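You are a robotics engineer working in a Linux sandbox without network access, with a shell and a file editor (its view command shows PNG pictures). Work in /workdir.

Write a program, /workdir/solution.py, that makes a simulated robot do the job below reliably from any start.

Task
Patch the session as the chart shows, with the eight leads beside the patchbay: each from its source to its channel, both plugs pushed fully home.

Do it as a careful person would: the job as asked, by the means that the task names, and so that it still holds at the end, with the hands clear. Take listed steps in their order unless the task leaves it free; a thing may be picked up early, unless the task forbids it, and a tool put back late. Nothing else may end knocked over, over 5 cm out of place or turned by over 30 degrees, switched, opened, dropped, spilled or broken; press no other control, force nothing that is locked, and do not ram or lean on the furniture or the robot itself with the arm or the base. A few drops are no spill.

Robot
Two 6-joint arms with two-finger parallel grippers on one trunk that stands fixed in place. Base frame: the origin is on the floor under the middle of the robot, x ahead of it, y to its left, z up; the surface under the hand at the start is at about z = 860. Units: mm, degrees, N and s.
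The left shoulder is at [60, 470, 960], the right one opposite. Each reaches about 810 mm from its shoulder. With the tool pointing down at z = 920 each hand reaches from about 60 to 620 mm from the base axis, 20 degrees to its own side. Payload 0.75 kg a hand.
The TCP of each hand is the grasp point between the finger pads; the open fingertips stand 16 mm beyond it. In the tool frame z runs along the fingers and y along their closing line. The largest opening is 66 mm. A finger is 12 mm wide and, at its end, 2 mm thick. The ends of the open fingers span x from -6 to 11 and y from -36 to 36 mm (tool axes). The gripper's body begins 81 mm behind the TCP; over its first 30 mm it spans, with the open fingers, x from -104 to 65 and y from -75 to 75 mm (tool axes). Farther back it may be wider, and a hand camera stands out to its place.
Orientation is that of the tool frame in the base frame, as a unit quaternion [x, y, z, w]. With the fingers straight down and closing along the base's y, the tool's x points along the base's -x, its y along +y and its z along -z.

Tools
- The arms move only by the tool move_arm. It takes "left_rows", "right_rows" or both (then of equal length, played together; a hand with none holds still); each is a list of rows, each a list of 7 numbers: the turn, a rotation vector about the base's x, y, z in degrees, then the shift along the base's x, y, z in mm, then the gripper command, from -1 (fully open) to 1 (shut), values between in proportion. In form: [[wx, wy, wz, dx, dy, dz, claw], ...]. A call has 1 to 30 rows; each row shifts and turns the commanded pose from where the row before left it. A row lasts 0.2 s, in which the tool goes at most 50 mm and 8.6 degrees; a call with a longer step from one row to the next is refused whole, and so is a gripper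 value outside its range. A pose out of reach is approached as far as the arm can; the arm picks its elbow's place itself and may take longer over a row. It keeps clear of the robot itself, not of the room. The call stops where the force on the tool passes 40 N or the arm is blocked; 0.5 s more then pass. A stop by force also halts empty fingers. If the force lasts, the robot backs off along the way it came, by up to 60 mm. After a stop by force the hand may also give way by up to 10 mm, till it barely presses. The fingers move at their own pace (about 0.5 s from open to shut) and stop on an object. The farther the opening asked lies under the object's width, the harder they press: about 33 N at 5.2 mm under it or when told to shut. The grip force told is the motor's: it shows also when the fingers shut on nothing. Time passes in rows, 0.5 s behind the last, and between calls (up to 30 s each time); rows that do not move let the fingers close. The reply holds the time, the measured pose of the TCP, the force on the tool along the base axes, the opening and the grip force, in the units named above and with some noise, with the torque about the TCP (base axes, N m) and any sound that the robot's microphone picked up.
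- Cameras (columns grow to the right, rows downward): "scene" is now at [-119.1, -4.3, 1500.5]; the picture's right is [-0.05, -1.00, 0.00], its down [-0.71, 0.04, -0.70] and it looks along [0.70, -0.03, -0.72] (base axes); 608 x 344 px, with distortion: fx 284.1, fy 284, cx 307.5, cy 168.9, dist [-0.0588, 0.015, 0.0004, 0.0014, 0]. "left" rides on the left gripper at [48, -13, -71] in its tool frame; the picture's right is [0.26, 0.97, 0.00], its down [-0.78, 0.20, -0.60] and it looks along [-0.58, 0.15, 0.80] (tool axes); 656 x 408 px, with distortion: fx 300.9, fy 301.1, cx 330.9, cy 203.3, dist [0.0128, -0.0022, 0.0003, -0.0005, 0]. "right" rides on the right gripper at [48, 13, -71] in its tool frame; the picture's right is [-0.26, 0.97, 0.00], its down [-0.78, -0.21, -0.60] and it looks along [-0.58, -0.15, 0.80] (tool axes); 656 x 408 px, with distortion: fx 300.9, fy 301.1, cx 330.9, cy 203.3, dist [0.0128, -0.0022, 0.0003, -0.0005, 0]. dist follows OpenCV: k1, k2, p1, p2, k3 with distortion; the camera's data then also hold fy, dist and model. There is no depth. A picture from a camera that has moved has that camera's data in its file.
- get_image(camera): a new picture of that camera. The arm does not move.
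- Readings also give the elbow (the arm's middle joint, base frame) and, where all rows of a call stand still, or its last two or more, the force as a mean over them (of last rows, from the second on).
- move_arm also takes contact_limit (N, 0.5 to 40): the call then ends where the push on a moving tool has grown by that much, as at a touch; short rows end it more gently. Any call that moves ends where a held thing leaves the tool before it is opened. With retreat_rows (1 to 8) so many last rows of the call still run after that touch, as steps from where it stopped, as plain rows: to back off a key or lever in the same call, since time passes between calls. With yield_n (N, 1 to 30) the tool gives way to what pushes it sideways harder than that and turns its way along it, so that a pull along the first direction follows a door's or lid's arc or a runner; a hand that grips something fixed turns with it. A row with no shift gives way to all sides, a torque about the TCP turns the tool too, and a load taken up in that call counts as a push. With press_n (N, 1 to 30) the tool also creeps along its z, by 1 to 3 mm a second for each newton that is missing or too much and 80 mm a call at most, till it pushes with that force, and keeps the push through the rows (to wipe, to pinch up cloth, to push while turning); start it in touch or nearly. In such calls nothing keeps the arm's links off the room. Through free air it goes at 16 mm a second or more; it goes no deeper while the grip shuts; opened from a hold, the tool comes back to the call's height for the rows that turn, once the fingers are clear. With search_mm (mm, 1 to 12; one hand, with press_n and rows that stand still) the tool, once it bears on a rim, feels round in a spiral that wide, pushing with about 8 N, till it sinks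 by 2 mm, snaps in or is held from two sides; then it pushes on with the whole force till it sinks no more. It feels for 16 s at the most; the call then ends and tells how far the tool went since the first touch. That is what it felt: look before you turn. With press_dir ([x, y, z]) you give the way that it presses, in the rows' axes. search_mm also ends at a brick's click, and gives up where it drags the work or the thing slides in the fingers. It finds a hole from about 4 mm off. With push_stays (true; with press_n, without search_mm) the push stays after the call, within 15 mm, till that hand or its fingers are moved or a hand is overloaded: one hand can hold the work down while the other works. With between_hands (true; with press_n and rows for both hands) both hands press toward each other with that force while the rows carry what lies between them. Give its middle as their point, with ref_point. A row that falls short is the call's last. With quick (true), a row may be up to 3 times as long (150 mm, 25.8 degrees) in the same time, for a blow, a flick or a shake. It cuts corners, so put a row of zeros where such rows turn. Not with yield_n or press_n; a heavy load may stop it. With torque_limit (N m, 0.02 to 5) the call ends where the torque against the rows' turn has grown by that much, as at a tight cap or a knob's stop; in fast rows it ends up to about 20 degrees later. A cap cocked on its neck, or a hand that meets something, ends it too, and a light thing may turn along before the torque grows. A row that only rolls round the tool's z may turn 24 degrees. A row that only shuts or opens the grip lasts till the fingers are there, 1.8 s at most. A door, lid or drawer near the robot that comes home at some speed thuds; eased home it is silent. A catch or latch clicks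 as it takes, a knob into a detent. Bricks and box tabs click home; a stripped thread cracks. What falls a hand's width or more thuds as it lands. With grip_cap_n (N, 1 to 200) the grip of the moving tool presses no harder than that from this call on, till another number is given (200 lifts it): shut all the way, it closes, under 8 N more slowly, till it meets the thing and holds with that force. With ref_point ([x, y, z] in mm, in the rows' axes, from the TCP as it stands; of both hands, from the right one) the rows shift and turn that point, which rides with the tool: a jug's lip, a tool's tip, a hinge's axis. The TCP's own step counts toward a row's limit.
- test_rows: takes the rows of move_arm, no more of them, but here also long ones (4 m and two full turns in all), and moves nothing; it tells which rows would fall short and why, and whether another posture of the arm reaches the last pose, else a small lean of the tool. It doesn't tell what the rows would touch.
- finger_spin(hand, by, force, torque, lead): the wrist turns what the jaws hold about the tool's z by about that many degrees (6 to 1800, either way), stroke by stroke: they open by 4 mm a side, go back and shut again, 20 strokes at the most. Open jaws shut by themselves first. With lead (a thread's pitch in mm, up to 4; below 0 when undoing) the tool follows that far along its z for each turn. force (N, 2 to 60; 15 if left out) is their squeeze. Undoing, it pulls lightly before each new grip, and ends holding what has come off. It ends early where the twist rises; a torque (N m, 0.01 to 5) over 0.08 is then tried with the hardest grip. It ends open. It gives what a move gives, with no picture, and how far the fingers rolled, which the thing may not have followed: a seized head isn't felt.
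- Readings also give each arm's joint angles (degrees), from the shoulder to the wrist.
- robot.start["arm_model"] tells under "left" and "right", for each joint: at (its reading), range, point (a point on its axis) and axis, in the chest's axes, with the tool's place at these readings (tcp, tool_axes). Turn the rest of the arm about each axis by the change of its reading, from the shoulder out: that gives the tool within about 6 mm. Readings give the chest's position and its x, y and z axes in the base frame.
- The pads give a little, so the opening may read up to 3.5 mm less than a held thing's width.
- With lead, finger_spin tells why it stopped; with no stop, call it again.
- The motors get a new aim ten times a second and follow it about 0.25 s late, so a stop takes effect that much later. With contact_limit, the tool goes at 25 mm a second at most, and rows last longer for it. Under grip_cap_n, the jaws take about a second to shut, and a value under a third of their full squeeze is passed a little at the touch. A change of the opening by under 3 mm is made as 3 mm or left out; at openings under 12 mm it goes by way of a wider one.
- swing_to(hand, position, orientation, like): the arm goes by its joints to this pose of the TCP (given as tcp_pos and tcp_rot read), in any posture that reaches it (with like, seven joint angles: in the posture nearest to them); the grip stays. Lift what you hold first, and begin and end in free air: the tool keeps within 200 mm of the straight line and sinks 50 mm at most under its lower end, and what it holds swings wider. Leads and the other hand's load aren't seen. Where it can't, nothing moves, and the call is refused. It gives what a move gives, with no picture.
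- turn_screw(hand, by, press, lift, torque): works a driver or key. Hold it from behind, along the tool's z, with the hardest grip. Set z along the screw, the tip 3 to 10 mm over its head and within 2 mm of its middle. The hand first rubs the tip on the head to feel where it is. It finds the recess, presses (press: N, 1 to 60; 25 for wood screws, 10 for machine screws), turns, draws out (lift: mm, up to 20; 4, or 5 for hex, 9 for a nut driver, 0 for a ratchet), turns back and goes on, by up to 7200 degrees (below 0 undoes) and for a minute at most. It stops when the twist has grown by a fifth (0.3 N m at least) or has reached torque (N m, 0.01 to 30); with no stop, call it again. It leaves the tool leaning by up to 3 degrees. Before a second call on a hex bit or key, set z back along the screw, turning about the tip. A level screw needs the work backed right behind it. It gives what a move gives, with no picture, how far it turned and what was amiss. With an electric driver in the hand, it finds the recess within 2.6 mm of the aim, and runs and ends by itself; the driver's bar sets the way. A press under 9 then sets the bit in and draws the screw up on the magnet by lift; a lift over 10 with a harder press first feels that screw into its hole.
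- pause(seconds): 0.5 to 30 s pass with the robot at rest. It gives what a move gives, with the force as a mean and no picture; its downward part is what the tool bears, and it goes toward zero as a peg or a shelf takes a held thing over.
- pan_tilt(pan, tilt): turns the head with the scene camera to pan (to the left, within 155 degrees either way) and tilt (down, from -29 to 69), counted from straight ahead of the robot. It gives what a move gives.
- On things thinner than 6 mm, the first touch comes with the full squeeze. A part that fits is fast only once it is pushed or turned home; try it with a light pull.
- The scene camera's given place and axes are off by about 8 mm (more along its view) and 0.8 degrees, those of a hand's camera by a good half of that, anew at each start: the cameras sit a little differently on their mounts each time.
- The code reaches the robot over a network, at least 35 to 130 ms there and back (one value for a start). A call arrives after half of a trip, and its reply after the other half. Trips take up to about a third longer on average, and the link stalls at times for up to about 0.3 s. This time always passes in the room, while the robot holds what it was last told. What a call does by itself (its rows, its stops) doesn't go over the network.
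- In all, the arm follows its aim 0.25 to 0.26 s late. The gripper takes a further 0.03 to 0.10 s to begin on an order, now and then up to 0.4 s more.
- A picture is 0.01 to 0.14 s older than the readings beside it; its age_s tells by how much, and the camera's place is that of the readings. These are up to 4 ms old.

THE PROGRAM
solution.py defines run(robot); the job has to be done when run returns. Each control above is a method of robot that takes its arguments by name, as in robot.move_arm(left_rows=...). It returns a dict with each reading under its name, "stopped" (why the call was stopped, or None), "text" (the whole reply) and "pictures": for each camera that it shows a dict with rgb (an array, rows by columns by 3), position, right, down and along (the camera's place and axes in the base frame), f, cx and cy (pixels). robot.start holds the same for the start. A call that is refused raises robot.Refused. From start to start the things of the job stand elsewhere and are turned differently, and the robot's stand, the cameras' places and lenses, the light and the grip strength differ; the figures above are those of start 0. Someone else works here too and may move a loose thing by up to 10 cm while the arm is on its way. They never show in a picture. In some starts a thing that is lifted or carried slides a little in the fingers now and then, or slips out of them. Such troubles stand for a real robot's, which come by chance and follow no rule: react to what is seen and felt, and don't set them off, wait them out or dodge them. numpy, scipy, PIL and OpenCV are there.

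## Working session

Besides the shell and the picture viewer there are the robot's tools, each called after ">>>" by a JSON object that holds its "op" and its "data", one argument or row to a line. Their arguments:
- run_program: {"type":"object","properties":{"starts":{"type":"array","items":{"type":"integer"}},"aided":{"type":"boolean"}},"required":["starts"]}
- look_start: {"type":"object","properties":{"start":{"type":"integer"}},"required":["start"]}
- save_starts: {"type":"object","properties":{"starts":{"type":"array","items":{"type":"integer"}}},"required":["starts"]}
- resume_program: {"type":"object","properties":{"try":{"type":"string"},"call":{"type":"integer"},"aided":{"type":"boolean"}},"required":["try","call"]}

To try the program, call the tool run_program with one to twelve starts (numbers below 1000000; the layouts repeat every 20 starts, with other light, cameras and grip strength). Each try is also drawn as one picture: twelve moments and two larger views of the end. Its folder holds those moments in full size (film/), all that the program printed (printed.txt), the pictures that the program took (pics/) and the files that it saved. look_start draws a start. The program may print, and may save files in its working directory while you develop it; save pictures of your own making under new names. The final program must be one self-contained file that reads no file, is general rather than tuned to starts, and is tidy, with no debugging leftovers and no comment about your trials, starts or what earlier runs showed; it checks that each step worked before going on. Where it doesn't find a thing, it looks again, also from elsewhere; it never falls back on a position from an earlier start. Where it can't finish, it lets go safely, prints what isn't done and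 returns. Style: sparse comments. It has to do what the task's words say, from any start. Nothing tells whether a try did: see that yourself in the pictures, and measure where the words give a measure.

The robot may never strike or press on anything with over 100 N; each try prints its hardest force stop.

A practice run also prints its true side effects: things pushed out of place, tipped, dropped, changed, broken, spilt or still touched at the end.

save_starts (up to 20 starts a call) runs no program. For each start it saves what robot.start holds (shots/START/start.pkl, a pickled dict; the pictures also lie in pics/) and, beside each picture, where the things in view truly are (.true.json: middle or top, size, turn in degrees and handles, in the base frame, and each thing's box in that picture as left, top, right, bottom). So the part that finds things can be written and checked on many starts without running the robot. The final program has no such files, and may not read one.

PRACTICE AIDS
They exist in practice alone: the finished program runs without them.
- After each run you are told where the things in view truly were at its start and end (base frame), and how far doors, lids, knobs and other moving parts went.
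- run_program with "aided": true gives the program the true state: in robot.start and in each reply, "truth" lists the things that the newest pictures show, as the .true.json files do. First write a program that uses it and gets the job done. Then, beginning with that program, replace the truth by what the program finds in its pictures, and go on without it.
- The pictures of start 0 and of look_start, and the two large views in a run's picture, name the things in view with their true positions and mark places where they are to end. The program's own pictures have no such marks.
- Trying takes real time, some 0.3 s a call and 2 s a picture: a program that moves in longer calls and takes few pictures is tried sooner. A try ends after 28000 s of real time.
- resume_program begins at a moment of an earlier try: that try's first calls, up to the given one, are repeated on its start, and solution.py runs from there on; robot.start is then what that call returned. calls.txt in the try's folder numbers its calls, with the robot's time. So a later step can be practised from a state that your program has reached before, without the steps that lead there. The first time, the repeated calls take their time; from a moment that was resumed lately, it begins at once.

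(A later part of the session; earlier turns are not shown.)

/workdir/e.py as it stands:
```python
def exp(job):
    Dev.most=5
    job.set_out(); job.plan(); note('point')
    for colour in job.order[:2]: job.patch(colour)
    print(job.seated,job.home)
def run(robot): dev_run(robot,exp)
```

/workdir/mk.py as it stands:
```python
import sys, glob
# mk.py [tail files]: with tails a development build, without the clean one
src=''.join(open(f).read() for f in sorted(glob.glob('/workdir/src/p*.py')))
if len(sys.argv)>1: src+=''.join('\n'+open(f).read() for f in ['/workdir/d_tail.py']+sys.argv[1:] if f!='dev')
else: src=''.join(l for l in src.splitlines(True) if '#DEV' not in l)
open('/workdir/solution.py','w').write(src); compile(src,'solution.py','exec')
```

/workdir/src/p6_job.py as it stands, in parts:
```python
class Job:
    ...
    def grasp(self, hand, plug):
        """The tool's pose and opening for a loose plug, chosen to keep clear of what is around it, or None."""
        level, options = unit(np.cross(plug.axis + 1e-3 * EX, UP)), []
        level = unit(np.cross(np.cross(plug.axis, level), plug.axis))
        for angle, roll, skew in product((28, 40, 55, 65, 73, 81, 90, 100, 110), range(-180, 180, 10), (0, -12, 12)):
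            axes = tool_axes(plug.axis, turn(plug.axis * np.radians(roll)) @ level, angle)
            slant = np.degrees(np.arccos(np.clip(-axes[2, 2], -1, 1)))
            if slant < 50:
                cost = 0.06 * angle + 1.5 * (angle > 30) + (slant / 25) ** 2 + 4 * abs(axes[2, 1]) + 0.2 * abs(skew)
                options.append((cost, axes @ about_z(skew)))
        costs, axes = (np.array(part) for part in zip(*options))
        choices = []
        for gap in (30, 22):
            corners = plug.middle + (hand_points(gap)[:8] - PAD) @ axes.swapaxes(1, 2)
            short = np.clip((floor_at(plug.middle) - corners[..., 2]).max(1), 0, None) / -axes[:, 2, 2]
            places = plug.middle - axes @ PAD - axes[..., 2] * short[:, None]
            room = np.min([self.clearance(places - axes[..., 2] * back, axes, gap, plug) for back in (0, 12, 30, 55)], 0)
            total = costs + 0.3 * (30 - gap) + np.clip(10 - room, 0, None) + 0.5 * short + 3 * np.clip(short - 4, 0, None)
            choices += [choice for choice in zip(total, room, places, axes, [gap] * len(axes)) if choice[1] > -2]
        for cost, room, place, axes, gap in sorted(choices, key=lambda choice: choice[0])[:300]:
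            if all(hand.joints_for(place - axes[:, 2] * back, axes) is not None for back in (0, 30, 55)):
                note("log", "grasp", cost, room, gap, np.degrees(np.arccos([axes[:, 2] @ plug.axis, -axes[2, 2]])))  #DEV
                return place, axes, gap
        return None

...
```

```bash
cd /workdir && sed -i 's/np.degrees(np.arccos(\[axes\[:, 2\] @ plug.axis, -axes\[2, 2\]\]))/np.degrees(np.arccos(np.clip([axes[:, 2] @ plug.axis, -axes[2, 2]], -1, 1)))/' src/p6_job.py && sed -i 's/order\[:2\]/order[:3]/' e.py && python3 mk.py e.py && python3 mock.py 1 2 3 4 5 6 7 8 9 10 11 12 13 14 15 16 17 18 19 2>&1 | cut -c1-220 | head -120
```

```text
1 OK 16 clock 643 calls 333 cpu 13 [(30, 22), (30, 18), (30, 16), (30, 18), (20, 8), (30, 18), (10, 15), (20, 9), (30, 18), (20, 9), (20, 9), (20, 9), (20, 9), (20, 9), (30, -2), (20, 9), (20, 9)]
    329 TROUBLE a jack is out of reach
2 OK 16 clock 669 calls 352 cpu 14 [(30, 20), (30, 18), (20, 10), (30, 18), (30, 18), (30, 18), (30, 18), (30, 18), (30, 11), (30, 9), (30, 13), (30, 14), (30, 14), (20, 9), (20, 9), (20, 9), (20, 8)]
3 OK 16 clock 652 calls 342 cpu 14 [(30, 20), (30, 18), (20, 10), (30, 18), (30, 18), (30, 18), (30, 18), (30, 18), (30, 11), (20, 9), (30, 9), (30, 14), (30, 14), (20, 8), (20, 8), (20, 9), (20, 8), (30, 18)]
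4 OK 16 clock 712 calls 367 cpu 14 [(30, 20), (30, 18), (20, 15), (30, 20), (30, 18), (30, 18), (30, 18), (30, 11), (20, 14), (30, 11), (30, 14), (30, 14), (20, 9), (20, 9), (30, 18), (20, 9), (0, 8)]
5 OK 16 clock 708 calls 384 cpu 14 [(30, 11), (30, 13), (30, 13), (10, 7), (30, 18), (10, 7), (30, 18), (10, 7), (10, 6), (20, 8), (20, 9), (20, 9), (20, 9), (30, 3), (20, 9), (20, 9)]
6 OK 16 clock 699 calls 375 cpu 14 [(30, 11), (30, 13), (30, 18), (30, 11), (30, 18), (30, 18), (30, 18), (30, 18), (10, 7), (20, 13), (20, 9), (20, 8), (20, 8), (20, 8), (20, 1), (20, 9), (20, 9)]
    tight 412 straighten [-2. -3.  2.  3.  4.  6.  5. 11. 15. 20. 20. 18.] [ -39.6 -214.6   -0. ]
7 OK 16 clock 693 calls 372 cpu 13 [(20, 12), (30, 9), (30, 9), (30, 11), (30, 18), (30, 18), (30, 18), (10, 7), (30, 2), (20, 9), (20, 9), (20, 9), (20, 9), (30, -2), (20, 9), (20, 9)]
    183 TROUBLE a jack is out of reach
    363 TROUBLE a jack is out of reach
8 OK 16 clock 740 calls 409 cpu 14 [(30, 20), (30, 18), (30, 18), (30, 18), (20, 10), (30, 18), (20, 9), (20, 1), (20, 9), (20, 9), (20, 9), (20, 1), (20, 8), (20, 8), (20, 9), (20, 9)]
    tight 415 straighten [36. 37. 39. 40. 41. 42. 44. 46. 39. 29. 21. 15.  0. -3. -3.] [ -35.2 -226.8    7.7]
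9 OK 16 clock 699 calls 375 cpu 15 [(20, 14), (20, 8), (30, 18), (30, 11), (30, 18), (30, 18), (30, 18), (10, 7), (30, 11), (30, 1), (20, 8), (20, 9), (20, 9), (20, 8), (20, 1), (20, 9), (20, 9)]
10 OK 16 clock 658 calls 346 cpu 15 [(30, 16), (30, 18), (20, 14), (30, 20), (30, 9), (20, 15), (20, 9), (20, 9), (20, 9), (20, 7), (20, 9), (20, 9), (20, 9), (20, 9), (20, 9), (20, 9)]
    76 TROUBLE a jack is out of reach
    325 TROUBLE a jack is out of reach
11 OK 16 clock 661 calls 350 cpu 15 [(30, 16), (30, 13), (20, 10), (30, 18), (30, 18), (30, 18), (30, 18), (30, 11), (30, 13), (30, 18), (30, 14), (30, 14), (20, 9), (20, 9), (20, 8), (20, 7)]
12 OK 16 clock 632 calls 322 cpu 14 [(20, 14), (30, 16), (20, 10), (30, 18), (20, 8), (20, 14), (30, 14), (30, 14), (20, 9), (20, 9), (20, 9), (20, 9), (20, 8), (30, -2), (20, 9), (20, 9)]
13 OK 16 clock 696 calls 372 cpu 14 [(30, 11), (30, 13), (30, 8), (30, 11), (30, 18), (30, 18), (30, 18), (10, 7), (30, -2), (20, 1), (20, 9), (20, 9), (20, 8), (30, -2), (20, 9), (20, 9)]
14 OK 16 clock 643 calls 336 cpu 14 [(30, 16), (30, 18), (20, 14), (30, 13), (30, 18), (30, 18), (30, 18), (30, 11), (20, 9), (30, 9), (30, 14), (30, 14), (20, 9), (20, 9), (20, 9), (20, 7)]
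    tight 129 straighten [-2. -3.  2.  3.  4.  6.  5. 11. 15. 20. 20. 18.] [-39.6 214.6  -0. ]
15 OK 16 clock 642 calls 331 cpu 13 [(30, 16), (30, 18), (30, 2), (30, 9), (20, 9), (10, 15), (20, 9), (20, 9), (20, 9), (20, 9), (20, 9), (20, 9), (20, 9), (30, 3), (20, 9), (20, 8)]
    tight 145 straighten [-2. -3.  2.  3.  4.  6.  5. 11. 15. 20. 20. 18.] [-39.6 214.6  -0. ]
16 OK 16 clock 650 calls 337 cpu 14 [(30, 20), (30, 18), (30, 2), (30, 13), (20, 8), (20, 14), (30, 14), (30, 14), (20, 9), (20, 9), (20, 9), (20, 9), (30, 18), (20, 8), (30, -2), (20, 9), (20, 9)]
    149 TROUBLE a jack is out of reach
17 OK 16 clock 708 calls 379 cpu 14 [(20, 14), (20, 8), (30, 13), (30, 11), (30, 18), (30, 18), (30, 18), (20, 7), (20, 10), (20, 9), (20, 9), (20, 8), (20, 8), (30, -2), (30, 17), (30, 16), (20, 9), (20, 9)]
18 OK 16 clock 694 calls 372 cpu 14 [(30, 16), (30, 13), (30, 18), (30, 11), (30, 18), (30, 18), (30, 18), (10, 7), (20, 13), (20, 9), (20, 9), (20, 9), (20, 9), (30, 3), (20, 9), (20, 9)]
19 OK 16 clock 694 calls 372 cpu 14 [(30, 16), (30, 13), (30, 18), (30, 11), (30, 18), (30, 18), (30, 18), (10, 7), (10, 6), (20, 9), (20, 9), (20, 9), (20, 9), (30, 3), (20, 9), (20, 9)]
```

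>>> {"op": "run_program", "data": {
  "starts": [0,1,7,8],
  "aided": true
}}

```text
start 0: the program ran to its end; ended at 292 s after 244 calls; force stops 2, the hardest at 48 N; side effects: none; picture: runs/014_start0/film.png
truly, at the start (base frame, mm): red patch lead middle [408.0, 325.0, 863.0]; red patch plug middle [302.0, 308.0, 866.0], turned 110.0 degrees; red patch plug middle [313.0, 274.0, 866.0], turned 109.0 degrees; blue patch lead middle [445.0, -180.0, 863.0]; blue patch plug middle [339.0, -163.0, 866.0], turned 91.0 degrees; blue patch plug middle [340.0, -199.0, 866.0], turned 91.0 degrees; yellow patch lead middle [457.0, 444.0, 863.0]; yellow patch plug middle [351.0, 462.0, 866.0], turned 90.0 degrees; yellow patch plug middle [351.0, 426.0, 866.0], turned 90.0 degrees; green patch lead middle [457.0, -324.0, 863.0]; green patch plug middle [351.0, -306.0, 866.0], turned 90.0 degrees; green patch plug middle [351.0, -342.0, 866.0], turned 90.0 degrees; orange patch lead middle [457.0, 372.0, 865.0]; orange patch plug middle [351.0, 390.0, 866.0], turned 90.0 degrees; orange patch plug middle [351.0, 354.0, 866.0], turned 90.0 degrees; white patch lead middle [455.0, -253.0, 863.0]
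truly, at the end (base frame, mm): red patch lead middle [405.0, 329.0, 863.0]; red patch plug middle [300.0, 314.0, 867.0], turned 106.0 degrees; blue patch lead middle [315.0, 180.0, 935.0]; blue patch plug middle [305.0, 60.0, 929.0], turned 78.0 degrees; blue patch plug middle [328.0, 237.0, 919.0], turned 124.0 degrees; yellow patch lead middle [457.0, 444.0, 863.0]; yellow patch plug middle [351.0, 462.0, 866.0], turned 90.0 degrees; yellow patch plug middle [351.0, 426.0, 866.0], turned 90.0 degrees; green patch lead middle [457.0, -324.0, 863.0]; green patch plug middle [351.0, -306.0, 866.0], turned 90.0 degrees; green patch plug middle [351.0, -342.0, 866.0], turned 90.0 degrees; orange patch lead middle [457.0, 372.0, 865.0]; orange patch plug middle [351.0, 390.0, 866.0], turned 90.0 degrees; orange patch plug middle [351.0, 355.0, 867.0], turned 91.0 degrees; white patch lead middle [453.0, -255.0, 863.0]; white patch plug middle [345.0, -248.0, 867.0], turned 94.0 degrees
cent call last):
  File "solution.py", line 1286, in dev_run
    try: f(dev_job(robot,resume))
         ~^^^^^^^^^^^^^^^^^^^^^^^
  File "solution.py", line 1293, in exp
    for colour in job.order[:3]: job.patch(colour)
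                                 ~~~~~~~~~^^^^^^^^
  File "solution.py", line 1196, in patch
    note("log", "TROUBLE", trouble)  #DEV
    ~~~~^^^^^^^^^^^^^^^^^^^^^^^^^^^
  File "solution.py", line 1234, in note
    if Dev.troubles>=Dev.most: raise RuntimeError('enough troubles')
                               ^^^^^^^^^^^^^^^^^^^^^^^^^^^^^^^^^^^^^
RuntimeError: enough troubles

start 1: the program ran to its end; ended at 138 s after 79 calls; force stops 0; side effects: patch blue lead b is still touched; picture: runs/014_start1/film.png
truly, at the start (base frame, mm): red patch lead middle [429.0, 197.0, 898.0]; red patch plug middle [338.0, 214.0, 866.0], turned 90.0 degrees; red patch plug middle [339.0, 178.0, 866.0], turned 90.0 degrees; blue patch lead middle [447.0, -245.0, 863.0]; blue patch plug middle [338.0, -242.0, 866.0], turned 105.0 degrees; blue patch plug middle [347.0, -277.0, 866.0], turned 105.0 degrees; yellow patch lead middle [407.0, 343.0, 864.0]; yellow patch plug middle [301.0, 362.0, 866.0], turned 89.0 degrees; yellow patch plug middle [301.0, 326.0, 866.0], turned 90.0 degrees; green patch lead middle [407.0, -424.0, 863.0]; green patch plug middle [301.0, -406.0, 866.0], turned 90.0 degrees; green patch plug middle [301.0, -442.0, 866.0], turned 90.0 degrees; orange patch lead middle [398.0, 276.0, 863.0]; orange patch plug middle [290.0, 288.0, 866.0], turned 93.0 degrees; orange patch plug middle [292.0, 252.0, 866.0], turned 93.0 degrees; white patch lead middle [541.0, -343.0, 863.0]
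truly, at the end (base frame, mm): red patch lead middle [429.0, 197.0, 898.0]; red patch plug middle [338.0, 214.0, 866.0], turned 90.0 degrees; red patch plug middle [339.0, 178.0, 866.0], turned 90.0 degrees; blue patch lead middle [278.0, -166.0, 946.0]; blue patch plug middle [280.0, -84.0, 930.0], turned 80.0 degrees; blue patch plug middle [177.0, -238.0, 854.0], turned 37.0 degrees; yellow patch lead middle [407.0, 343.0, 864.0]; yellow patch plug middle [301.0, 362.0, 866.0], turned 89.0 degrees; yellow patch plug middle [301.0, 326.0, 866.0], turned 90.0 degrees; green patch lead middle [407.0, -424.0, 863.0]; green patch plug middle [301.0, -406.0, 866.0], turned 90.0 degrees; green patch plug middle [301.0, -442.0, 866.0], turned 90.0 degrees; orange patch lead middle [398.0, 276.0, 863.0]; orange patch plug middle [290.0, 288.0, 866.0], turned 93.0 degrees; orange patch plug middle [292.0, 252.0, 866.0], turned 93.0 degrees; white patch lead middle [541.0, -343.0, 863.0]
cent call last):
  File "solution.py", line 1286, in dev_run
    try: f(dev_job(robot,resume))
         ~^^^^^^^^^^^^^^^^^^^^^^^
  File "solution.py", line 1293, in exp
    for colour in job.order[:3]: job.patch(colour)
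                                 ~~~~~~~~~^^^^^^^^
  File "solution.py", line 1196, in patch
    note("log", "TROUBLE", trouble)  #DEV
    ~~~~^^^^^^^^^^^^^^^^^^^^^^^^^^^
  File "solution.py", line 1234, in note
    if Dev.troubles>=Dev.most: raise RuntimeError('enough troubles')
                               ^^^^^^^^^^^^^^^^^^^^^^^^^^^^^^^^^^^^^
RuntimeError: enough troubles

start 7: the program ran to its end; ended at 480 s after 357 calls; force stops 2, the hardest at 40 N; side effects: patch bay is still touched; patch yellow lead b is still touched; picture: runs/014_start7/film.png
truly, at the start (base frame, mm): red patch lead middle [374.0, 63.0, 863.0]; red patch plug middle [281.0, 98.0, 866.0], turned 79.0 degrees; red patch plug middle [274.0, 62.0, 866.0], turned 79.0 degrees; blue patch lead middle [383.0, -375.0, 863.0]; blue patch plug middle [278.0, -355.0, 866.0], turned 88.0 degrees; blue patch plug middle [277.0, -391.0, 866.0], turned 88.0 degrees; yellow patch lead middle [407.0, 244.0, 863.0]; yellow patch plug middle [301.0, 262.0, 866.0], turned 90.0 degrees; yellow patch plug middle [301.0, 226.0, 866.0], turned 90.0 degrees; green patch lead middle [377.0, -519.0, 863.0]; green patch plug middle [270.0, -506.0, 866.0], turned 93.0 degrees; green patch plug middle [272.0, -542.0, 866.0], turned 93.0 degrees; orange patch lead middle [402.0, 184.0, 863.0]; orange patch plug middle [294.0, 184.0, 866.0], turned 100.0 degrees; orange patch plug middle [300.0, 149.0, 866.0], turned 100.0 degrees; white patch lead middle [394.0, -447.0, 863.0]
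truly, at the end (base frame, mm): red patch lead middle [303.0, -10.0, 961.0]; red patch plug middle [289.0, -9.0, 916.0], turned -48.0 degrees; red patch plug middle [357.0, 60.0, 916.0], turned -42.0 degrees; blue patch lead middle [383.0, -375.0, 863.0]; blue patch plug middle [278.0, -355.0, 866.0], turned 88.0 degrees; blue patch plug middle [277.0, -391.0, 866.0], turned 88.0 degrees; yellow patch lead middle [322.0, 55.0, 942.0]; yellow patch plug middle [284.0, -47.0, 929.0], turned -45.0 degrees; yellow patch plug middle [276.0, 72.0, 917.0], turned 151.0 degrees; green patch lead middle [377.0, -519.0, 863.0]; green patch plug middle [270.0, -506.0, 866.0], turned 93.0 degrees; green patch plug middle [272.0, -542.0, 866.0], turned 93.0 degrees; orange patch lead middle [321.0, -116.0, 951.0]; orange patch plug middle [340.0, -91.0, 916.0], turned 113.0 degrees; orange patch plug middle [272.0, -160.0, 916.0], turned -23.0 degrees; white patch lead middle [394.0, -447.0, 863.0]
cent call last):
  File "solution.py", line 1286, in dev_run
    try: f(dev_job(robot,resume))
         ~^^^^^^^^^^^^^^^^^^^^^^^
  File "solution.py", line 1293, in exp
    for colour in job.order[:3]: job.patch(colour)
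                                 ~~~~~~~~~^^^^^^^^
  File "solution.py", line 1196, in patch
    note("log", "TROUBLE", trouble)  #DEV
    ~~~~^^^^^^^^^^^^^^^^^^^^^^^^^^^
  File "solution.py", line 1234, in note
    if Dev.troubles>=Dev.most: raise RuntimeError('enough troubles')
                               ^^^^^^^^^^^^^^^^^^^^^^^^^^^^^^^^^^^^^
RuntimeError: enough troubles

start 8: the program ran to its end; ended at 245 s after 206 calls; force stops 0; side effects: patch blue lead b is still touched; patch blue lead is still touched; picture: runs/014_start8/film.png
truly, at the start (base frame, mm): red patch lead middle [557.0, 249.0, 863.0]; red patch plug middle [451.0, 268.0, 866.0], turned 90.0 degrees; red patch plug middle [451.0, 232.0, 866.0], turned 90.0 degrees; blue patch lead middle [510.0, -201.0, 863.0]; blue patch plug middle [403.0, -195.0, 866.0], turned 96.0 degrees; blue patch plug middle [407.0, -230.0, 866.0], turned 96.0 degrees; yellow patch lead middle [651.0, 404.0, 863.0]; yellow patch plug middle [543.0, 411.0, 866.0], turned 96.0 degrees; yellow patch plug middle [547.0, 376.0, 867.0], turned 95.0 degrees; green patch lead middle [557.0, -374.0, 863.0]; green patch plug middle [451.0, -356.0, 866.0], turned 90.0 degrees; green patch plug middle [451.0, -392.0, 866.0], turned 90.0 degrees; orange patch lead middle [554.0, 345.0, 863.0]; orange patch plug middle [445.0, 345.0, 866.0], turned 102.0 degrees; orange patch plug middle [452.0, 310.0, 866.0], turned 102.0 degrees; white patch lead middle [546.0, -281.0, 863.0]
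truly, at the end (base frame, mm): red patch plug middle [459.0, 303.0, 867.0], turned 76.0 degrees; blue patch lead middle [397.0, 123.0, 955.0]; blue patch plug middle [396.0, 40.0, 927.0], turned 64.0 degrees; blue patch plug middle [413.0, 160.0, 946.0], turned 24.0 degrees; yellow patch lead middle [651.0, 404.0, 863.0]; green patch lead middle [557.0, -374.0, 863.0]; green patch plug middle [451.0, -356.0, 866.0], turned 90.0 degrees; green patch plug middle [451.0, -392.0, 866.0], turned 90.0 degrees; orange patch plug middle [445.0, 345.0, 866.0], turned 102.0 degrees; orange patch plug middle [452.0, 320.0, 866.0], turned 94.0 degrees; white patch lead middle [546.0, -281.0, 863.0]; white patch plug middle [438.0, -277.0, 867.0], turned 96.0 degrees; white patch plug middle [442.0, -312.0, 866.0], turned 97.0 degrees; purple patch plug middle [498.0, 455.0, 866.0], turned 84.0 degrees; pink patch lead middle [631.0, -498.0, 863.0]; pink patch plug middle [537.0, -453.0, 866.0], turned 67.0 degrees
cent call last):
  File "solution.py", line 1286, in dev_run
    try: f(dev_job(robot,resume))
         ~^^^^^^^^^^^^^^^^^^^^^^^
  File "solution.py", line 1293, in exp
    for colour in job.order[:3]: job.patch(colour)
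                                 ~~~~~~~~~^^^^^^^^
  File "solution.py", line 1196, in patch
    note("log", "TROUBLE", trouble)  #DEV
    ~~~~^^^^^^^^^^^^^^^^^^^^^^^^^^^
  File "solution.py", line 1234, in note
    if Dev.troubles>=Dev.most: raise RuntimeError('enough troubles')
                               ^^^^^^^^^^^^^^^^^^^^^^^^^^^^^^^^^^^^^
RuntimeError: enough troubles
```

```bash
cd /workdir && cat > lg.sh <<'E'
#!/bin/bash
# lg.sh run [from call] [to call] : compact log
awk -v a=${2:-0} -v b=${3:-99999} '{n=substr($1,2)+0; if (n>=a && n<=b) print}' runs/$1/log.txt | grep -v "${X:-look\|refit}" | sed 's/array(//g; s/  */ /g; s/(right hand)//; s/(left hand)//; s/(the readings.*//; s/grip_cap_n/cap/; s/channel/C/g; s/source/S/g' | tr -d "'" | cut -c1-${W:-170}
E
chmod +x lg.sh; X="look\|refit\|mv\|tight" ./lg.sh 014_start0 20
```

```text
[21 36] plugs green [([ -15., -387., -43.]), 176, 0, 0.51), ([ -12., -351., -43.]), 176, 0, 0.48)]
[21 36] plugs pink [([ -39., -483., -43.]), -176, 0, 0.52), ([ -41., -446., -43.]), -177, 0, 0.44)]
[21 36] order (blue, red, white, green, orange, pink, yellow, purple) {1: [s1, s2, s3, s4, s5, s6, s7, c1, c2, c3, c4, c5, c6, c7, c8], -1: [s4, s5, s6, s7, s8, c3, c4, c
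[21 36] == point
[23 40] plugs blue [([ -19., -243., -43.]), 177, 0, 0.67), ([ -17., -207., -43.]), 177, 0, 0.64)]
[23 40] grasp 9.2 12.5 30 [90. 10.]
[25 44] plugs blue [([ -20., -204., -43.]), 176, 0, 0.64), ([ -22., -240., -43.]), 177, 0, 0.63)]
[25 44] grasp 9.2 10.64 30 [81. 13.4]
[26 46] picked at [ 5.3 0.9 12.9]
[29 49] held [ 4.9 -0.4 13.3] angle 80.75 side 0.49 q 0.53 tip [ -61. -210.4 24.9] [([-29, -214, 26], 91), ([-37, -251, -42], 90)]
[29 49] == point blue {} set()
[29 49] route [((C, 6), (C, 1)), ((C, 3), (S, 2))]
[29 49] pivot 1.14 19.5 30 [ 0.4 -168.4 -37.5] 26.0
[33 58] held [ 3.6 -0.6 12.6] angle 35.94 side -0.3 q 0.58 tip [ -0.2 -181.1 8.3] [([-4, -208, 39], 35), ([-53, -232, -41], 82)]
[35 63] held [ 3.8 -0.3 12. ] angle 35.76 side 0.41 q 0.46 tip [-28.9 -62.5 22.9] [([-36, -61, 60], 2), ([-41, -191, -41], 82)]
[37 65] T (C, 6) tip [ 1.2 -0.5 8.5] lean [-0.1 0.2] ([331.0, -15.0, 955.0], 1)
[39 66] T (C, 6) tip [ 0.8 -0.7 5.5] lean [0. 0.4] ([331.0, -16.0, 952.0], 1)
[41 67] T (C, 6) tip [ 0.5 0.9 -7.8] lean [2.2 2.6] ([330.0, -15.0, 938.0], 1)
[43 69] T (C, 6) tip [ 0.2 -0. -16.7] lean [ 0.3 -0. ] ([331.0, -14.0, 929.0], 2)
[47 72] standing blue (C, 6) [ 1.2 0.3 11.5] [-1.6 -0.7] q 0.5 ([330.0, -15.0, 929.0], 1)
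[47 72] == point blue {(C, 6): blue} set()
[49 75] plugs blue [([ -21., -190., -39.]), -178, -9, 0.6)]
[49 75] grasp 15.12 6.79 22 [90. 22.]
[51 79] plugs blue [([ -21., -190., -40.]), -178, -8, 0.58)]
[51 79] grasp 15.98 6.38 22 [90. 21.5]
[52 81] picked at [ 3.9 1.6 12.1]
[55 83] held [ 4.2 -0.5 12.9] angle 88.71 side 0.55 q 0.5 tip [ -75.5 -206.4 15.8] [([-39, -57, 21], 1), ([-48, -206, 25], 83)]
[55 83] == point blue {(C, 6): blue} set()
[55 83] route [((C, 6), (C, 1)), ((C, 3), (S, 2))]
[55 83] pivot 1.69 17.18 30 [ -29.5 -168.4 -37.5] 26.0
[59 93] held [ 2.9 -0.6 11.4] angle 33.84 side 0.32 q 0.59 tip [ -30.6 -181.4 8.3] [([-39, -57, 21], 1), ([-38, -206, 40], 33)]
[61 98] held [ 3.4 -0.4 10.6] angle 33.16 side 0.7 q 0.47 tip [-27.4 53.1 18.6] [([-38, -56, 20], 0), ([-35, 55, 56], 2)]
[63 100] T (C, 3) tip [-0.6 -1. 6.6] lean [-0.6 -0. ] ([322.0, 98.0, 953.0], 0)
[65 101] T (C, 3) tip [ 0.4 -0.4 4.5] lean [-0.6 0.4] ([323.0, 98.0, 951.0], 1)
[67 102] T (C, 3) tip [-0.3 -0.2 -6.9] lean [-0.5 0.7] ([323.0, 98.0, 940.0], 1)
[69 104] T (C, 3) tip [ -0.7 -0.6 -15.2] lean [-0.6 0.7] ([322.0, 98.0, 931.0], 2)
[73 106] standing blue (C, 3) [ 0.3 -0.1 13.2] [-0.2 -0.1] q 0.48 ([322.0, 98.0, 931.0], 1)
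[73 106] == point blue {(C, 6): blue, (C, 3): blue} set()
[77 113] standing blue (C, 3) [-0.5 -1. 14.2] [0.3 0.9] q 0.37 ([322.0, 98.0, 931.0], 1)
[78 115] picked at [ 3.6 -2.6 8.4]
[81 117] held [7.2 0.5 7.2] angle 26.08 side -2.5 q 0.2 tip [-30.4 54.8 23.5] [([-37, -55, 20], 1), ([-35, 57, 59], 4)]
[83 118] held [ 8.5 -0.2 3.3] angle 25.63 side -1.08 q 0.18 tip [-39.1 72.2 42.4] [([-36, -56, 20], 1), ([-42, 72, 75], 4)]
[85 120] held [ 8.6 -0.3 2.8] angle 25.54 side -0.89 q 0.22 tip [-48.9 86.9 58.7] [([-36, -56, 20], 1), ([-51, 87, 91], 4)]
[89 126] TROUBLE the plug cant be seen in the fingers
[90 127] == point blue {(C, 6): blue} set()
[96 131] plugs blue [([-21., 216., 9.]), 110, -5, 0.54)]
[96 131] grasp 6.02 28.9 30 [65. 19.6]
[98 133] plugs blue [([-21., 217., 8.]), 110, -7, 0.63)]
[98 133] grasp 5.91 30.26 30 [65. 17.8]
[99 135] picked at [3.1 0.8 9.2]
[102 137] held [ 3.6 -0. 7.5] angle 70.21 side 0.03 q 0.44 tip [-36.7 259.2 47.8] [([-44, 14, 19], 1), ([-29, 221, 49], 84)]
[102 137] == point blue {(C, 6): blue} set()
[102 137] route [((C, 6), (S, 2)), ((C, 1), (C, 1))]
[102 137] pivot 1.71 20.17 30 [-63.4 133. -37.5] 26.0
[106 146] held [2. 0. 8.8] angle 37.97 side 0.16 q 0.61 tip [-74.3 133.1 8.2] [([-44, 14, 19], 0), ([-104, 133, 38], 37)]
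[106 146] pivot 0.82 14.97 30 [-64.2 132.9 -38.4] 20.0
[110 152] held [ 2.1 -0. 8.9] angle 35.22 side 0.51 q 0.63 tip [-73.1 130.2 10.1] [([-43, 13, 18], 0), ([-102, 131, 41], 35)]
[112 156] held [ 1.8 -0. 9.7] angle 35.95 side 0.36 q 0.47 tip [-31.2 140.1 24.7] [([-43, 14, 20], 0), ([-37, 133, 63], 2)]
[114 158] T (C, 1) tip [0.1 0.3 9.2] lean [-0.1 0.1] ([313.0, 167.0, 956.0], 3)
[116 159] T (C, 1) tip [-0.6 0.3 3.6] lean [0.4 0.2] ([313.0, 167.0, 951.0], 3)
[118 160] T (C, 1) tip [-0.9 -1.8 -1.2] lean [-0.9 2.4] ([315.0, 164.0, 946.0], 3)
[120 162] T (C, 1) tip [-0.7 -0.3 5.9] lean [0.6 0.1] ([314.0, 166.0, 952.0], 4)
[122 163] T (C, 1) tip [ 2. 1.4 -10. ] lean [0.8 0.5] ([317.0, 168.0, 937.0], 4)
[124 164] T (C, 1) tip [ 3.5 0.5 -16. ] lean [1. 0.2] ([318.0, 167.0, 931.0], 2)
[126 166] T (C, 1) tip [ 3.1 2.3 -22.7] lean [0.5 0.5] ([318.0, 167.0, 927.0], 1)
[128 167] T (C, 1) tip [ 3.1 2.3 -31.1] lean [0.6 0.3] ([318.0, 167.0, 924.0], 1)
[130 168] T (C, 1) tip [ 0.6 5. -39. ] lean [-0.2 1.3] ([318.0, 167.0, 921.0], 1)
[132 170] T (C, 1) tip [ 0.7 4.3 -38.7] lean [-0.2 0.8] ([318.0, 167.0, 921.0], 1)
[134 171] T (C, 1) tip [ 0.4 4.8 -38.9] lean [-0.5 1.3] ([318.0, 167.0, 921.0], 1)
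[138 174] standing blue (C, 1) [1.7 0.7 4.6] [-0.1 -1.1] q 0.31 ([319.0, 167.0, 921.0], 1)
[138 174] == point blue {(C, 6): blue, (C, 1): blue} set()
[140 176] standing blue (C, 1) [1.2 1. 5.5] [-0.5 -0.8] q 0.41 ([319.0, 167.0, 921.0], 1)
[141 178] picked at [ 6.8 1.6 10.2]
[144 184] held [ 4.7 0.3 21. ] angle 31.13 side -0.8 q 0.44 tip [-29.8 133.6 -8.4] [([-48, 12, 23], 0), ([-37, 123, 40], 2)]
[146 186] held [ 5.3 0.2 20.3] angle 32.46 side -0.74 q 0.45 tip [-23.6 128.4 37.1] [([-48, 12, 24], 0), ([-37, 121, 80], 2)]
[148 187] T (C, 1) tip [-2.6 -0.9 11.8] lean [-0.4 -0.9] ([309.0, 170.0, 959.0], 2)
[150 188] T (C, 1) tip [-0.5 -0. 3.5] lean [-0.6 -0.5] ([312.0, 171.0, 951.0], 1)
[152 190] T (C, 1) tip [ 0.6 -0.8 -9.5] lean [-0.6 -0.4] ([313.0, 171.0, 939.0], 1)
[154 191] T (C, 1) tip [ 0.3 -0.1 -18.2] lean [-0.7 -0.3] ([314.0, 171.0, 930.0], 2)
[156 192] T (C, 1) tip [ 0.9 -1. -23.6] lean [-0.4 -0.4] ([314.0, 170.0, 925.0], 1)
[158 194] T (C, 1) tip [ 0.9 -1.2 -29.1] lean [-0.2 -0.7] ([314.0, 171.0, 919.0], 1)
[160 195] T (C, 1) tip [ 0.9 -0.6 -31.2] lean [-0.5 -0.4] ([314.0, 171.0, 918.0], 1)
[162 196] T (C, 1) tip [ 0.4 -0.6 -32.9] lean [-0.7 -0.3] ([314.0, 171.0, 916.0], 1)
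[166 199] standing blue (C, 1) [ 0.6 -0.3 -1. ] [-1.9 1.2] q 0.39 ([314.0, 170.0, 916.0], 1)
[166 199] == point blue {(C, 6): blue, (C, 1): blue} {(C, 1)}
[168 202] standing blue (C, 6) [-0.7 -1.4 39.5] [0.4 1.6] q 0.0 ([312.0, 56.0, 929.0], 0)
[168 202] TROUBLE a plug has left its jack
[169 203] == point blue {(C, 1): blue} {(C, 1)}
[190 226] standing blue (C, 1) [ 0.6 -0.3 -1.1] [-1.5 0.7] q 0.4 ([314.0, 170.0, 916.0], 1)
[191 228] picked at [2.4 0.7 9.7]
[193 235] TROUBLE the plug has slipped out
[195 237] == point blue {} set()
[217 257] plugs blue [([ 0., 139., 9.]), 152, -6, 0.5)]
[217 257] grasp 6.37 15.88 30 [81. 2.8]
[219 259] plugs blue [([ -1., 139., 12.]), 151, -10, 0.61)]
[219 259] grasp 5.95 17.15 30 [73. 6.6]
[220 262] picked at [1.1 0.4 8.3]
[223 264] held [ 8.2 0.7 10.2] angle 75.16 side 0.31 q 0.45 tip [-44.9 164.5 67.4] [([-53, 11, 26], 0), ([-31, 137, 79], 81)]
[223 264] == point blue {} set()
[223 264] route [((C, 1), (C, 1)), ((S, 2), (S, 2))]
[223 264] pivot 1.62 22.86 30 [ -0.3 168.4 -37.5] 26.0
[225 270] TROUBLE the arm was stopped
[227 272] == point blue {} set()
[241 287] plugs blue [([-53., 3., 49.]), 77, -85, 0.45)]
[241 287] grasp 2.56 54.46 30 [28. 23.4]
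[244 292] TROUBLE a plug is not where it was
[244 292] Traceback (most recent call last):
[244 292] real 1608.79
```

```bash
cd /workdir && X="refit" ./lg.sh 014_start0 73 92; X="refit\|look" ./lg.sh 014_start0 110 166
```

```text
[73 106] look r [-43.9 31.1 89.1] marks (19, 5) reach 9.0 moved [-0.2 -0.1 0.3]
[73 106] standing blue (C, 3) [ 0.3 -0.1 13.2] [-0.2 -0.1] q 0.48 ([322.0, 98.0, 931.0], 1)
[73 106] == point blue {(C, 6): blue, (C, 3): blue} set()
[74 108] mv r 3 [ 305.6 59.5 1057.1] F [-4.2 -8.8 -5.9] gap 23.8 0.1 
[75 110] mv r 9 [ 328.8 -310. 1091.8] F [6.7 4.2 3.9] gap 23.8 0.0 
[76 113] mv l 12 [305.7 123.1 989.7] F [ 1.5 -0.3 3.7] gap 29.9 0.1 
[77 113] look l [-44. 79.5 81.1] marks (28, 17) reach 16.0 moved [-0.3 2.9 0.2]
[77 113] standing blue (C, 3) [-0.5 -1. 14.2] [0.3 0.9] q 0.37 ([322.0, 98.0, 931.0], 1)
[78 115] mv l 4 [323. 102.5 953.2] F [-3.9 6.6 -0.3] gap 29.9 0.1 
[78 115] picked at [ 3.6 -2.6 8.4]
[79 116] mv l 1 [323.1 101.3 952.7] F [-5.6 8.2 0.3] gap 12.2 32.9 
[80 117] mv l 2 [322.4 100.9 991.1] F [ 0.7 -1.5 -5.5] gap 11.9 32.9 
[81 117] look l [-29.2 56.3 83.2] marks (21, 17) reach 10.0 moved [0.4 0.3 0.4]
[81 117] held [7.2 0.5 7.2] angle 26.08 side -2.5 q 0.2 tip [-30.4 54.8 23.5] [([-37, -55, 20], 1), ([-35, 57, 59], 4)]
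[82 118] mv l 1 [ 312.9 115.1 1007.1] F [ 6.7 -7.8 0. ] gap 11.9 33.1 
[83 118] look l [-37.2 71.2 99.3] marks (23, 17) reach 6.0 moved [ 0.3 -0.3 -0.4]
[83 118] held [ 8.5 -0.2 3.3] angle 25.63 side -1.08 q 0.18 tip [-39.1 72.2 42.4] [([-36, -56, 20], 1), ([-42, 72, 75], 4)]
[84 120] mv l 1 [ 301.9 128.8 1023.2] F [ 6.3 -6.4 0.6] gap 11.9 33.2 
[85 120] look l [-47. 85.8 115.3] marks (28, 15) reach 6.0 moved [-0. 0.2 -0.2]
[85 120] held [ 8.6 -0.3 2.8] angle 25.54 side -0.89 q 0.22 tip [-48.9 86.9 58.7] [([-36, -56, 20], 1), ([-51, 87, 91], 4)]
[86 122] mv l 1 [ 288.7 142.9 1038.9] F [ 4. -7. -0.5] gap 11.9 32.7 
[87 124] mv l 9 [324.6 263.2 931.3] F [ 1.4 -15.1 24.4] gap 11.9 32.4 
[88 125] mv l 1 [319.6 259.4 928.9] F [ -2.7 -16.4 26.1] gap 28.1 0.0 
[89 126] mv l 2 [324.3 283. 962.5] F [-1. 0. -5.8] gap 29.9 0.0 
[89 126] TROUBLE the plug cant be seen in the fingers
[90 127] mv l 2 [328.1 280.7 998.1] F [ 0.5 -1.3 -4.4] gap 29.9 0.1 
[90 127] == point blue {(C, 6): blue} set()
[91 128] mv l 3 [ 338.2 180.4 1061.8] F [-6.8 8.3 -4.5] gap 65.9 0.0 
[110 152] held [ 2.1 -0. 8.9] angle 35.22 side 0.51 q 0.63 tip [-73.1 130.2 10.1] [([-43, 13, 18], 0), ([-102, 131, 41], 35)]
[111 156] mv l 19 [309.6 176.7 992.4] F [ 2.6 -2.8 2.5] gap 12.2 33.2 
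[112 156] held [ 1.8 -0. 9.7] angle 35.95 side 0.36 q 0.47 tip [-31.2 140.1 24.7] [([-43, 14, 20], 0), ([-37, 133, 63], 2)]
[113 158] mv l 2 [310.1 172.6 977.1] F [ 0.4 -1. 4.4] gap 12.2 32.5 
[114 158] T (C, 1) tip [0.1 0.3 9.2] lean [-0.1 0.1] ([313.0, 167.0, 956.0], 3)
[115 159] mv l 1 [309.7 172.8 971.4] F [-0.2 0.5 4.2] gap 12.2 32.4 
[116 159] T (C, 1) tip [-0.6 0.3 3.6] lean [0.4 0.2] ([313.0, 167.0, 951.0], 3)
[117 160] mv l 2 [312.1 169.5 966.1] F [-1.8 -0.8 10.6] gap 12.2 33.1 
[118 160] T (C, 1) tip [-0.9 -1.8 -1.2] lean [-0.9 2.4] ([315.0, 164.0, 946.0], 3)
[119 162] mv l 1 [310.9 172.4 972.2] F [ 3.7 -8.5 0.3] gap 12.2 32.9 
[120 162] T (C, 1) tip [-0.7 -0.3 5.9] lean [0.6 0.1] ([314.0, 166.0, 952.0], 4)
[121 163] mv l 3 [313.6 174.2 956.9] F [ 0.3 -0.9 4.3] gap 12.2 32.3 
[122 163] T (C, 1) tip [ 2. 1.4 -10. ] lean [0.8 0.5] ([317.0, 168.0, 937.0], 4)
[123 164] mv l 2 [315.1 174.2 951.1] F [ 3.2 -1.8 12.7] gap 12.2 33.2 
[124 164] T (C, 1) tip [ 3.5 0.5 -16. ] lean [1. 0.2] ([318.0, 167.0, 931.0], 2)
[125 166] mv l 2 [315.3 175.9 944.3] F [ 3.4 1.4 22.5] gap 13.3 33.5 
[126 166] T (C, 1) tip [ 3.1 2.3 -22.7] lean [0.5 0.5] ([318.0, 167.0, 927.0], 1)
[127 167] mv l 2 [315.3 176.4 936.1] F [ 1.1 1.2 24.6] gap 13.3 33.0 
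[128 167] T (C, 1) tip [ 3.1 2.3 -31.1] lean [0.6 0.3] ([318.0, 167.0, 924.0], 1)
[129 168] mv l 2 [313.5 178.4 928.3] F [ 5.9 -0.3 25.1] gap 12.6 32.8 
[130 168] T (C, 1) tip [ 0.6 5. -39. ] lean [-0.2 1.3] ([318.0, 167.0, 921.0], 1)
[131 170] mv l 3 [313.6 178.3 928.4] F [-1.7 1.4 5. ] gap 12.2 32.9 stopped in row 3 : the force on the tool passed its limit at 40 N 
[132 170] T (C, 1) tip [ 0.7 4.3 -38.7] lean [-0.2 0.8] ([318.0, 167.0, 921.0], 1)
[133 171] mv l 3 [313.6 178.5 928.4] F [ 0.1 1. 36.1] gap 12.2 33.0 
[134 171] T (C, 1) tip [ 0.4 4.8 -38.9] lean [-0.5 1.3] ([318.0, 167.0, 921.0], 1)
[135 172] mv l 2 [313.9 178. 928.5] F [-4.8 7.4 12.4] gap 12.2 32.8 
[136 173] mv l 1 [316. 177. 928.5] F [-0.2 1.9 7. ] gap 24.1 0.2 
[137 174] mv l 2 [295.1 200.2 966.6] F [ 6.7 -3.8 -1.4] gap 24.1 0.1 
[138 174] standing blue (C, 1) [1.7 0.7 4.6] [-0.1 -1.1] q 0.31 ([319.0, 167.0, 921.0], 1)
[138 174] == point blue {(C, 6): blue, (C, 1): blue} set()
[139 176] mv l 4 [299.2 186.6 990.7] F [1.3 0.1 3.6] gap 30.2 0.1 
[140 176] standing blue (C, 1) [1.2 1. 5.5] [-0.5 -0.8] q 0.41 ([319.0, 167.0, 921.0], 1)
[141 178] mv l 5 [315. 168.5 947.2] F [-1.3 1.8 3.3] gap 30.2 0.4 
[141 178] picked at [ 6.8 1.6 10.2]
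[142 183] mv l 1 [318.5 170.9 946.8] F [-0.4 4.4 1.9] gap 13.0 32.6 
[143 184] mv l 2 [309.9 175.4 967.7] F [ -2. 0.3 -10.7] gap 12.2 33.1 
[144 184] held [ 4.7 0.3 21. ] angle 31.13 side -0.8 q 0.44 tip [-29.8 133.6 -8.4] [([-48, 12, 23], 0), ([-37, 123, 40], 2)]
[145 186] mv l 3 [ 311. 172.2 1016.6] F [ 6.7 -3.6 1. ] gap 11.9 33.1 
[146 186] held [ 5.3 0.2 20.3] angle 32.46 side -0.74 q 0.45 tip [-23.6 128.4 37.1] [([-48, 12, 24], 0), ([-37, 121, 80], 2)]
[147 187] mv l 3 [304.7 176.5 990.4] F [ 0. -0.1 3.6] gap 11.9 32.7 
[148 187] T (C, 1) tip [-2.6 -0.9 11.8] lean [-0.4 -0.9] ([309.0, 170.0, 959.0], 2)
[149 188] mv l 1 [307.4 177.2 982.5] F [-1. -0.9 4.3] gap 11.9 32.9 
[150 188] T (C, 1) tip [-0.5 -0. 3.5] lean [-0.6 -0.5] ([312.0, 171.0, 951.0], 1)
[151 190] mv l 2 [308.8 177.1 969.9] F [-1. -1.8 3.9] gap 11.9 33.4 
[152 190] T (C, 1) tip [ 0.6 -0.8 -9.5] lean [-0.6 -0.4] ([313.0, 171.0, 939.0], 1)
[153 191] mv l 2 [309.1 177.7 960.7] F [ 0.9 -1.3 8.3] gap 11.9 33.5 
[154 191] T (C, 1) tip [ 0.3 -0.1 -18.2] lean [-0.7 -0.3] ([314.0, 171.0, 930.0], 2)
[155 192] mv l 2 [309.3 177.3 955.2] F [ 0.3 0.4 24. ] gap 11.9 32.7 
[156 192] T (C, 1) tip [ 0.9 -1. -23.6] lean [-0.4 -0.4] ([314.0, 170.0, 925.0], 1)
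[157 194] mv l 2 [309.7 178. 950.1] F [ 1. -1.1 26. ] gap 11.9 32.9 
[158 194] T (C, 1) tip [ 0.9 -1.2 -29.1] lean [-0.2 -0.7] ([314.0, 171.0, 919.0], 1)
[159 195] mv l 2 [309.8 178.4 948.1] F [ 2.6 -2.6 27.6] gap 11.9 32.9 
[160 195] T (C, 1) tip [ 0.9 -0.6 -31.2] lean [-0.5 -0.4] ([314.0, 171.0, 918.0], 1)
[161 196] mv l 2 [309.6 178.2 946.2] F [ 3.6 -4.3 31.3] gap 11.9 33.0 snap 
[162 196] T (C, 1) tip [ 0.4 -0.6 -32.9] lean [-0.7 -0.3] ([314.0, 171.0, 916.0], 1)
[163 197] mv l 2 [309.2 178.1 946. ] F [ 9.1 -7.7 -6.8] gap 11.9 32.5 
[164 198] mv l 1 [309.1 178. 947.7] F [ 6.5 -6.9 -0.8] gap 23.8 0.1 
[165 199] mv l 3 [292.1 198.5 990.7] F [-0.8 -1.5 -5.7] gap 23.8 0.0 
[166 199] standing blue (C, 1) [ 0.6 -0.3 -1. ] [-1.9 1.2] q 0.39 ([314.0, 170.0, 916.0], 1)
[166 199] == point blue {(C, 6): blue, (C, 1): blue} {(C, 1)}
```

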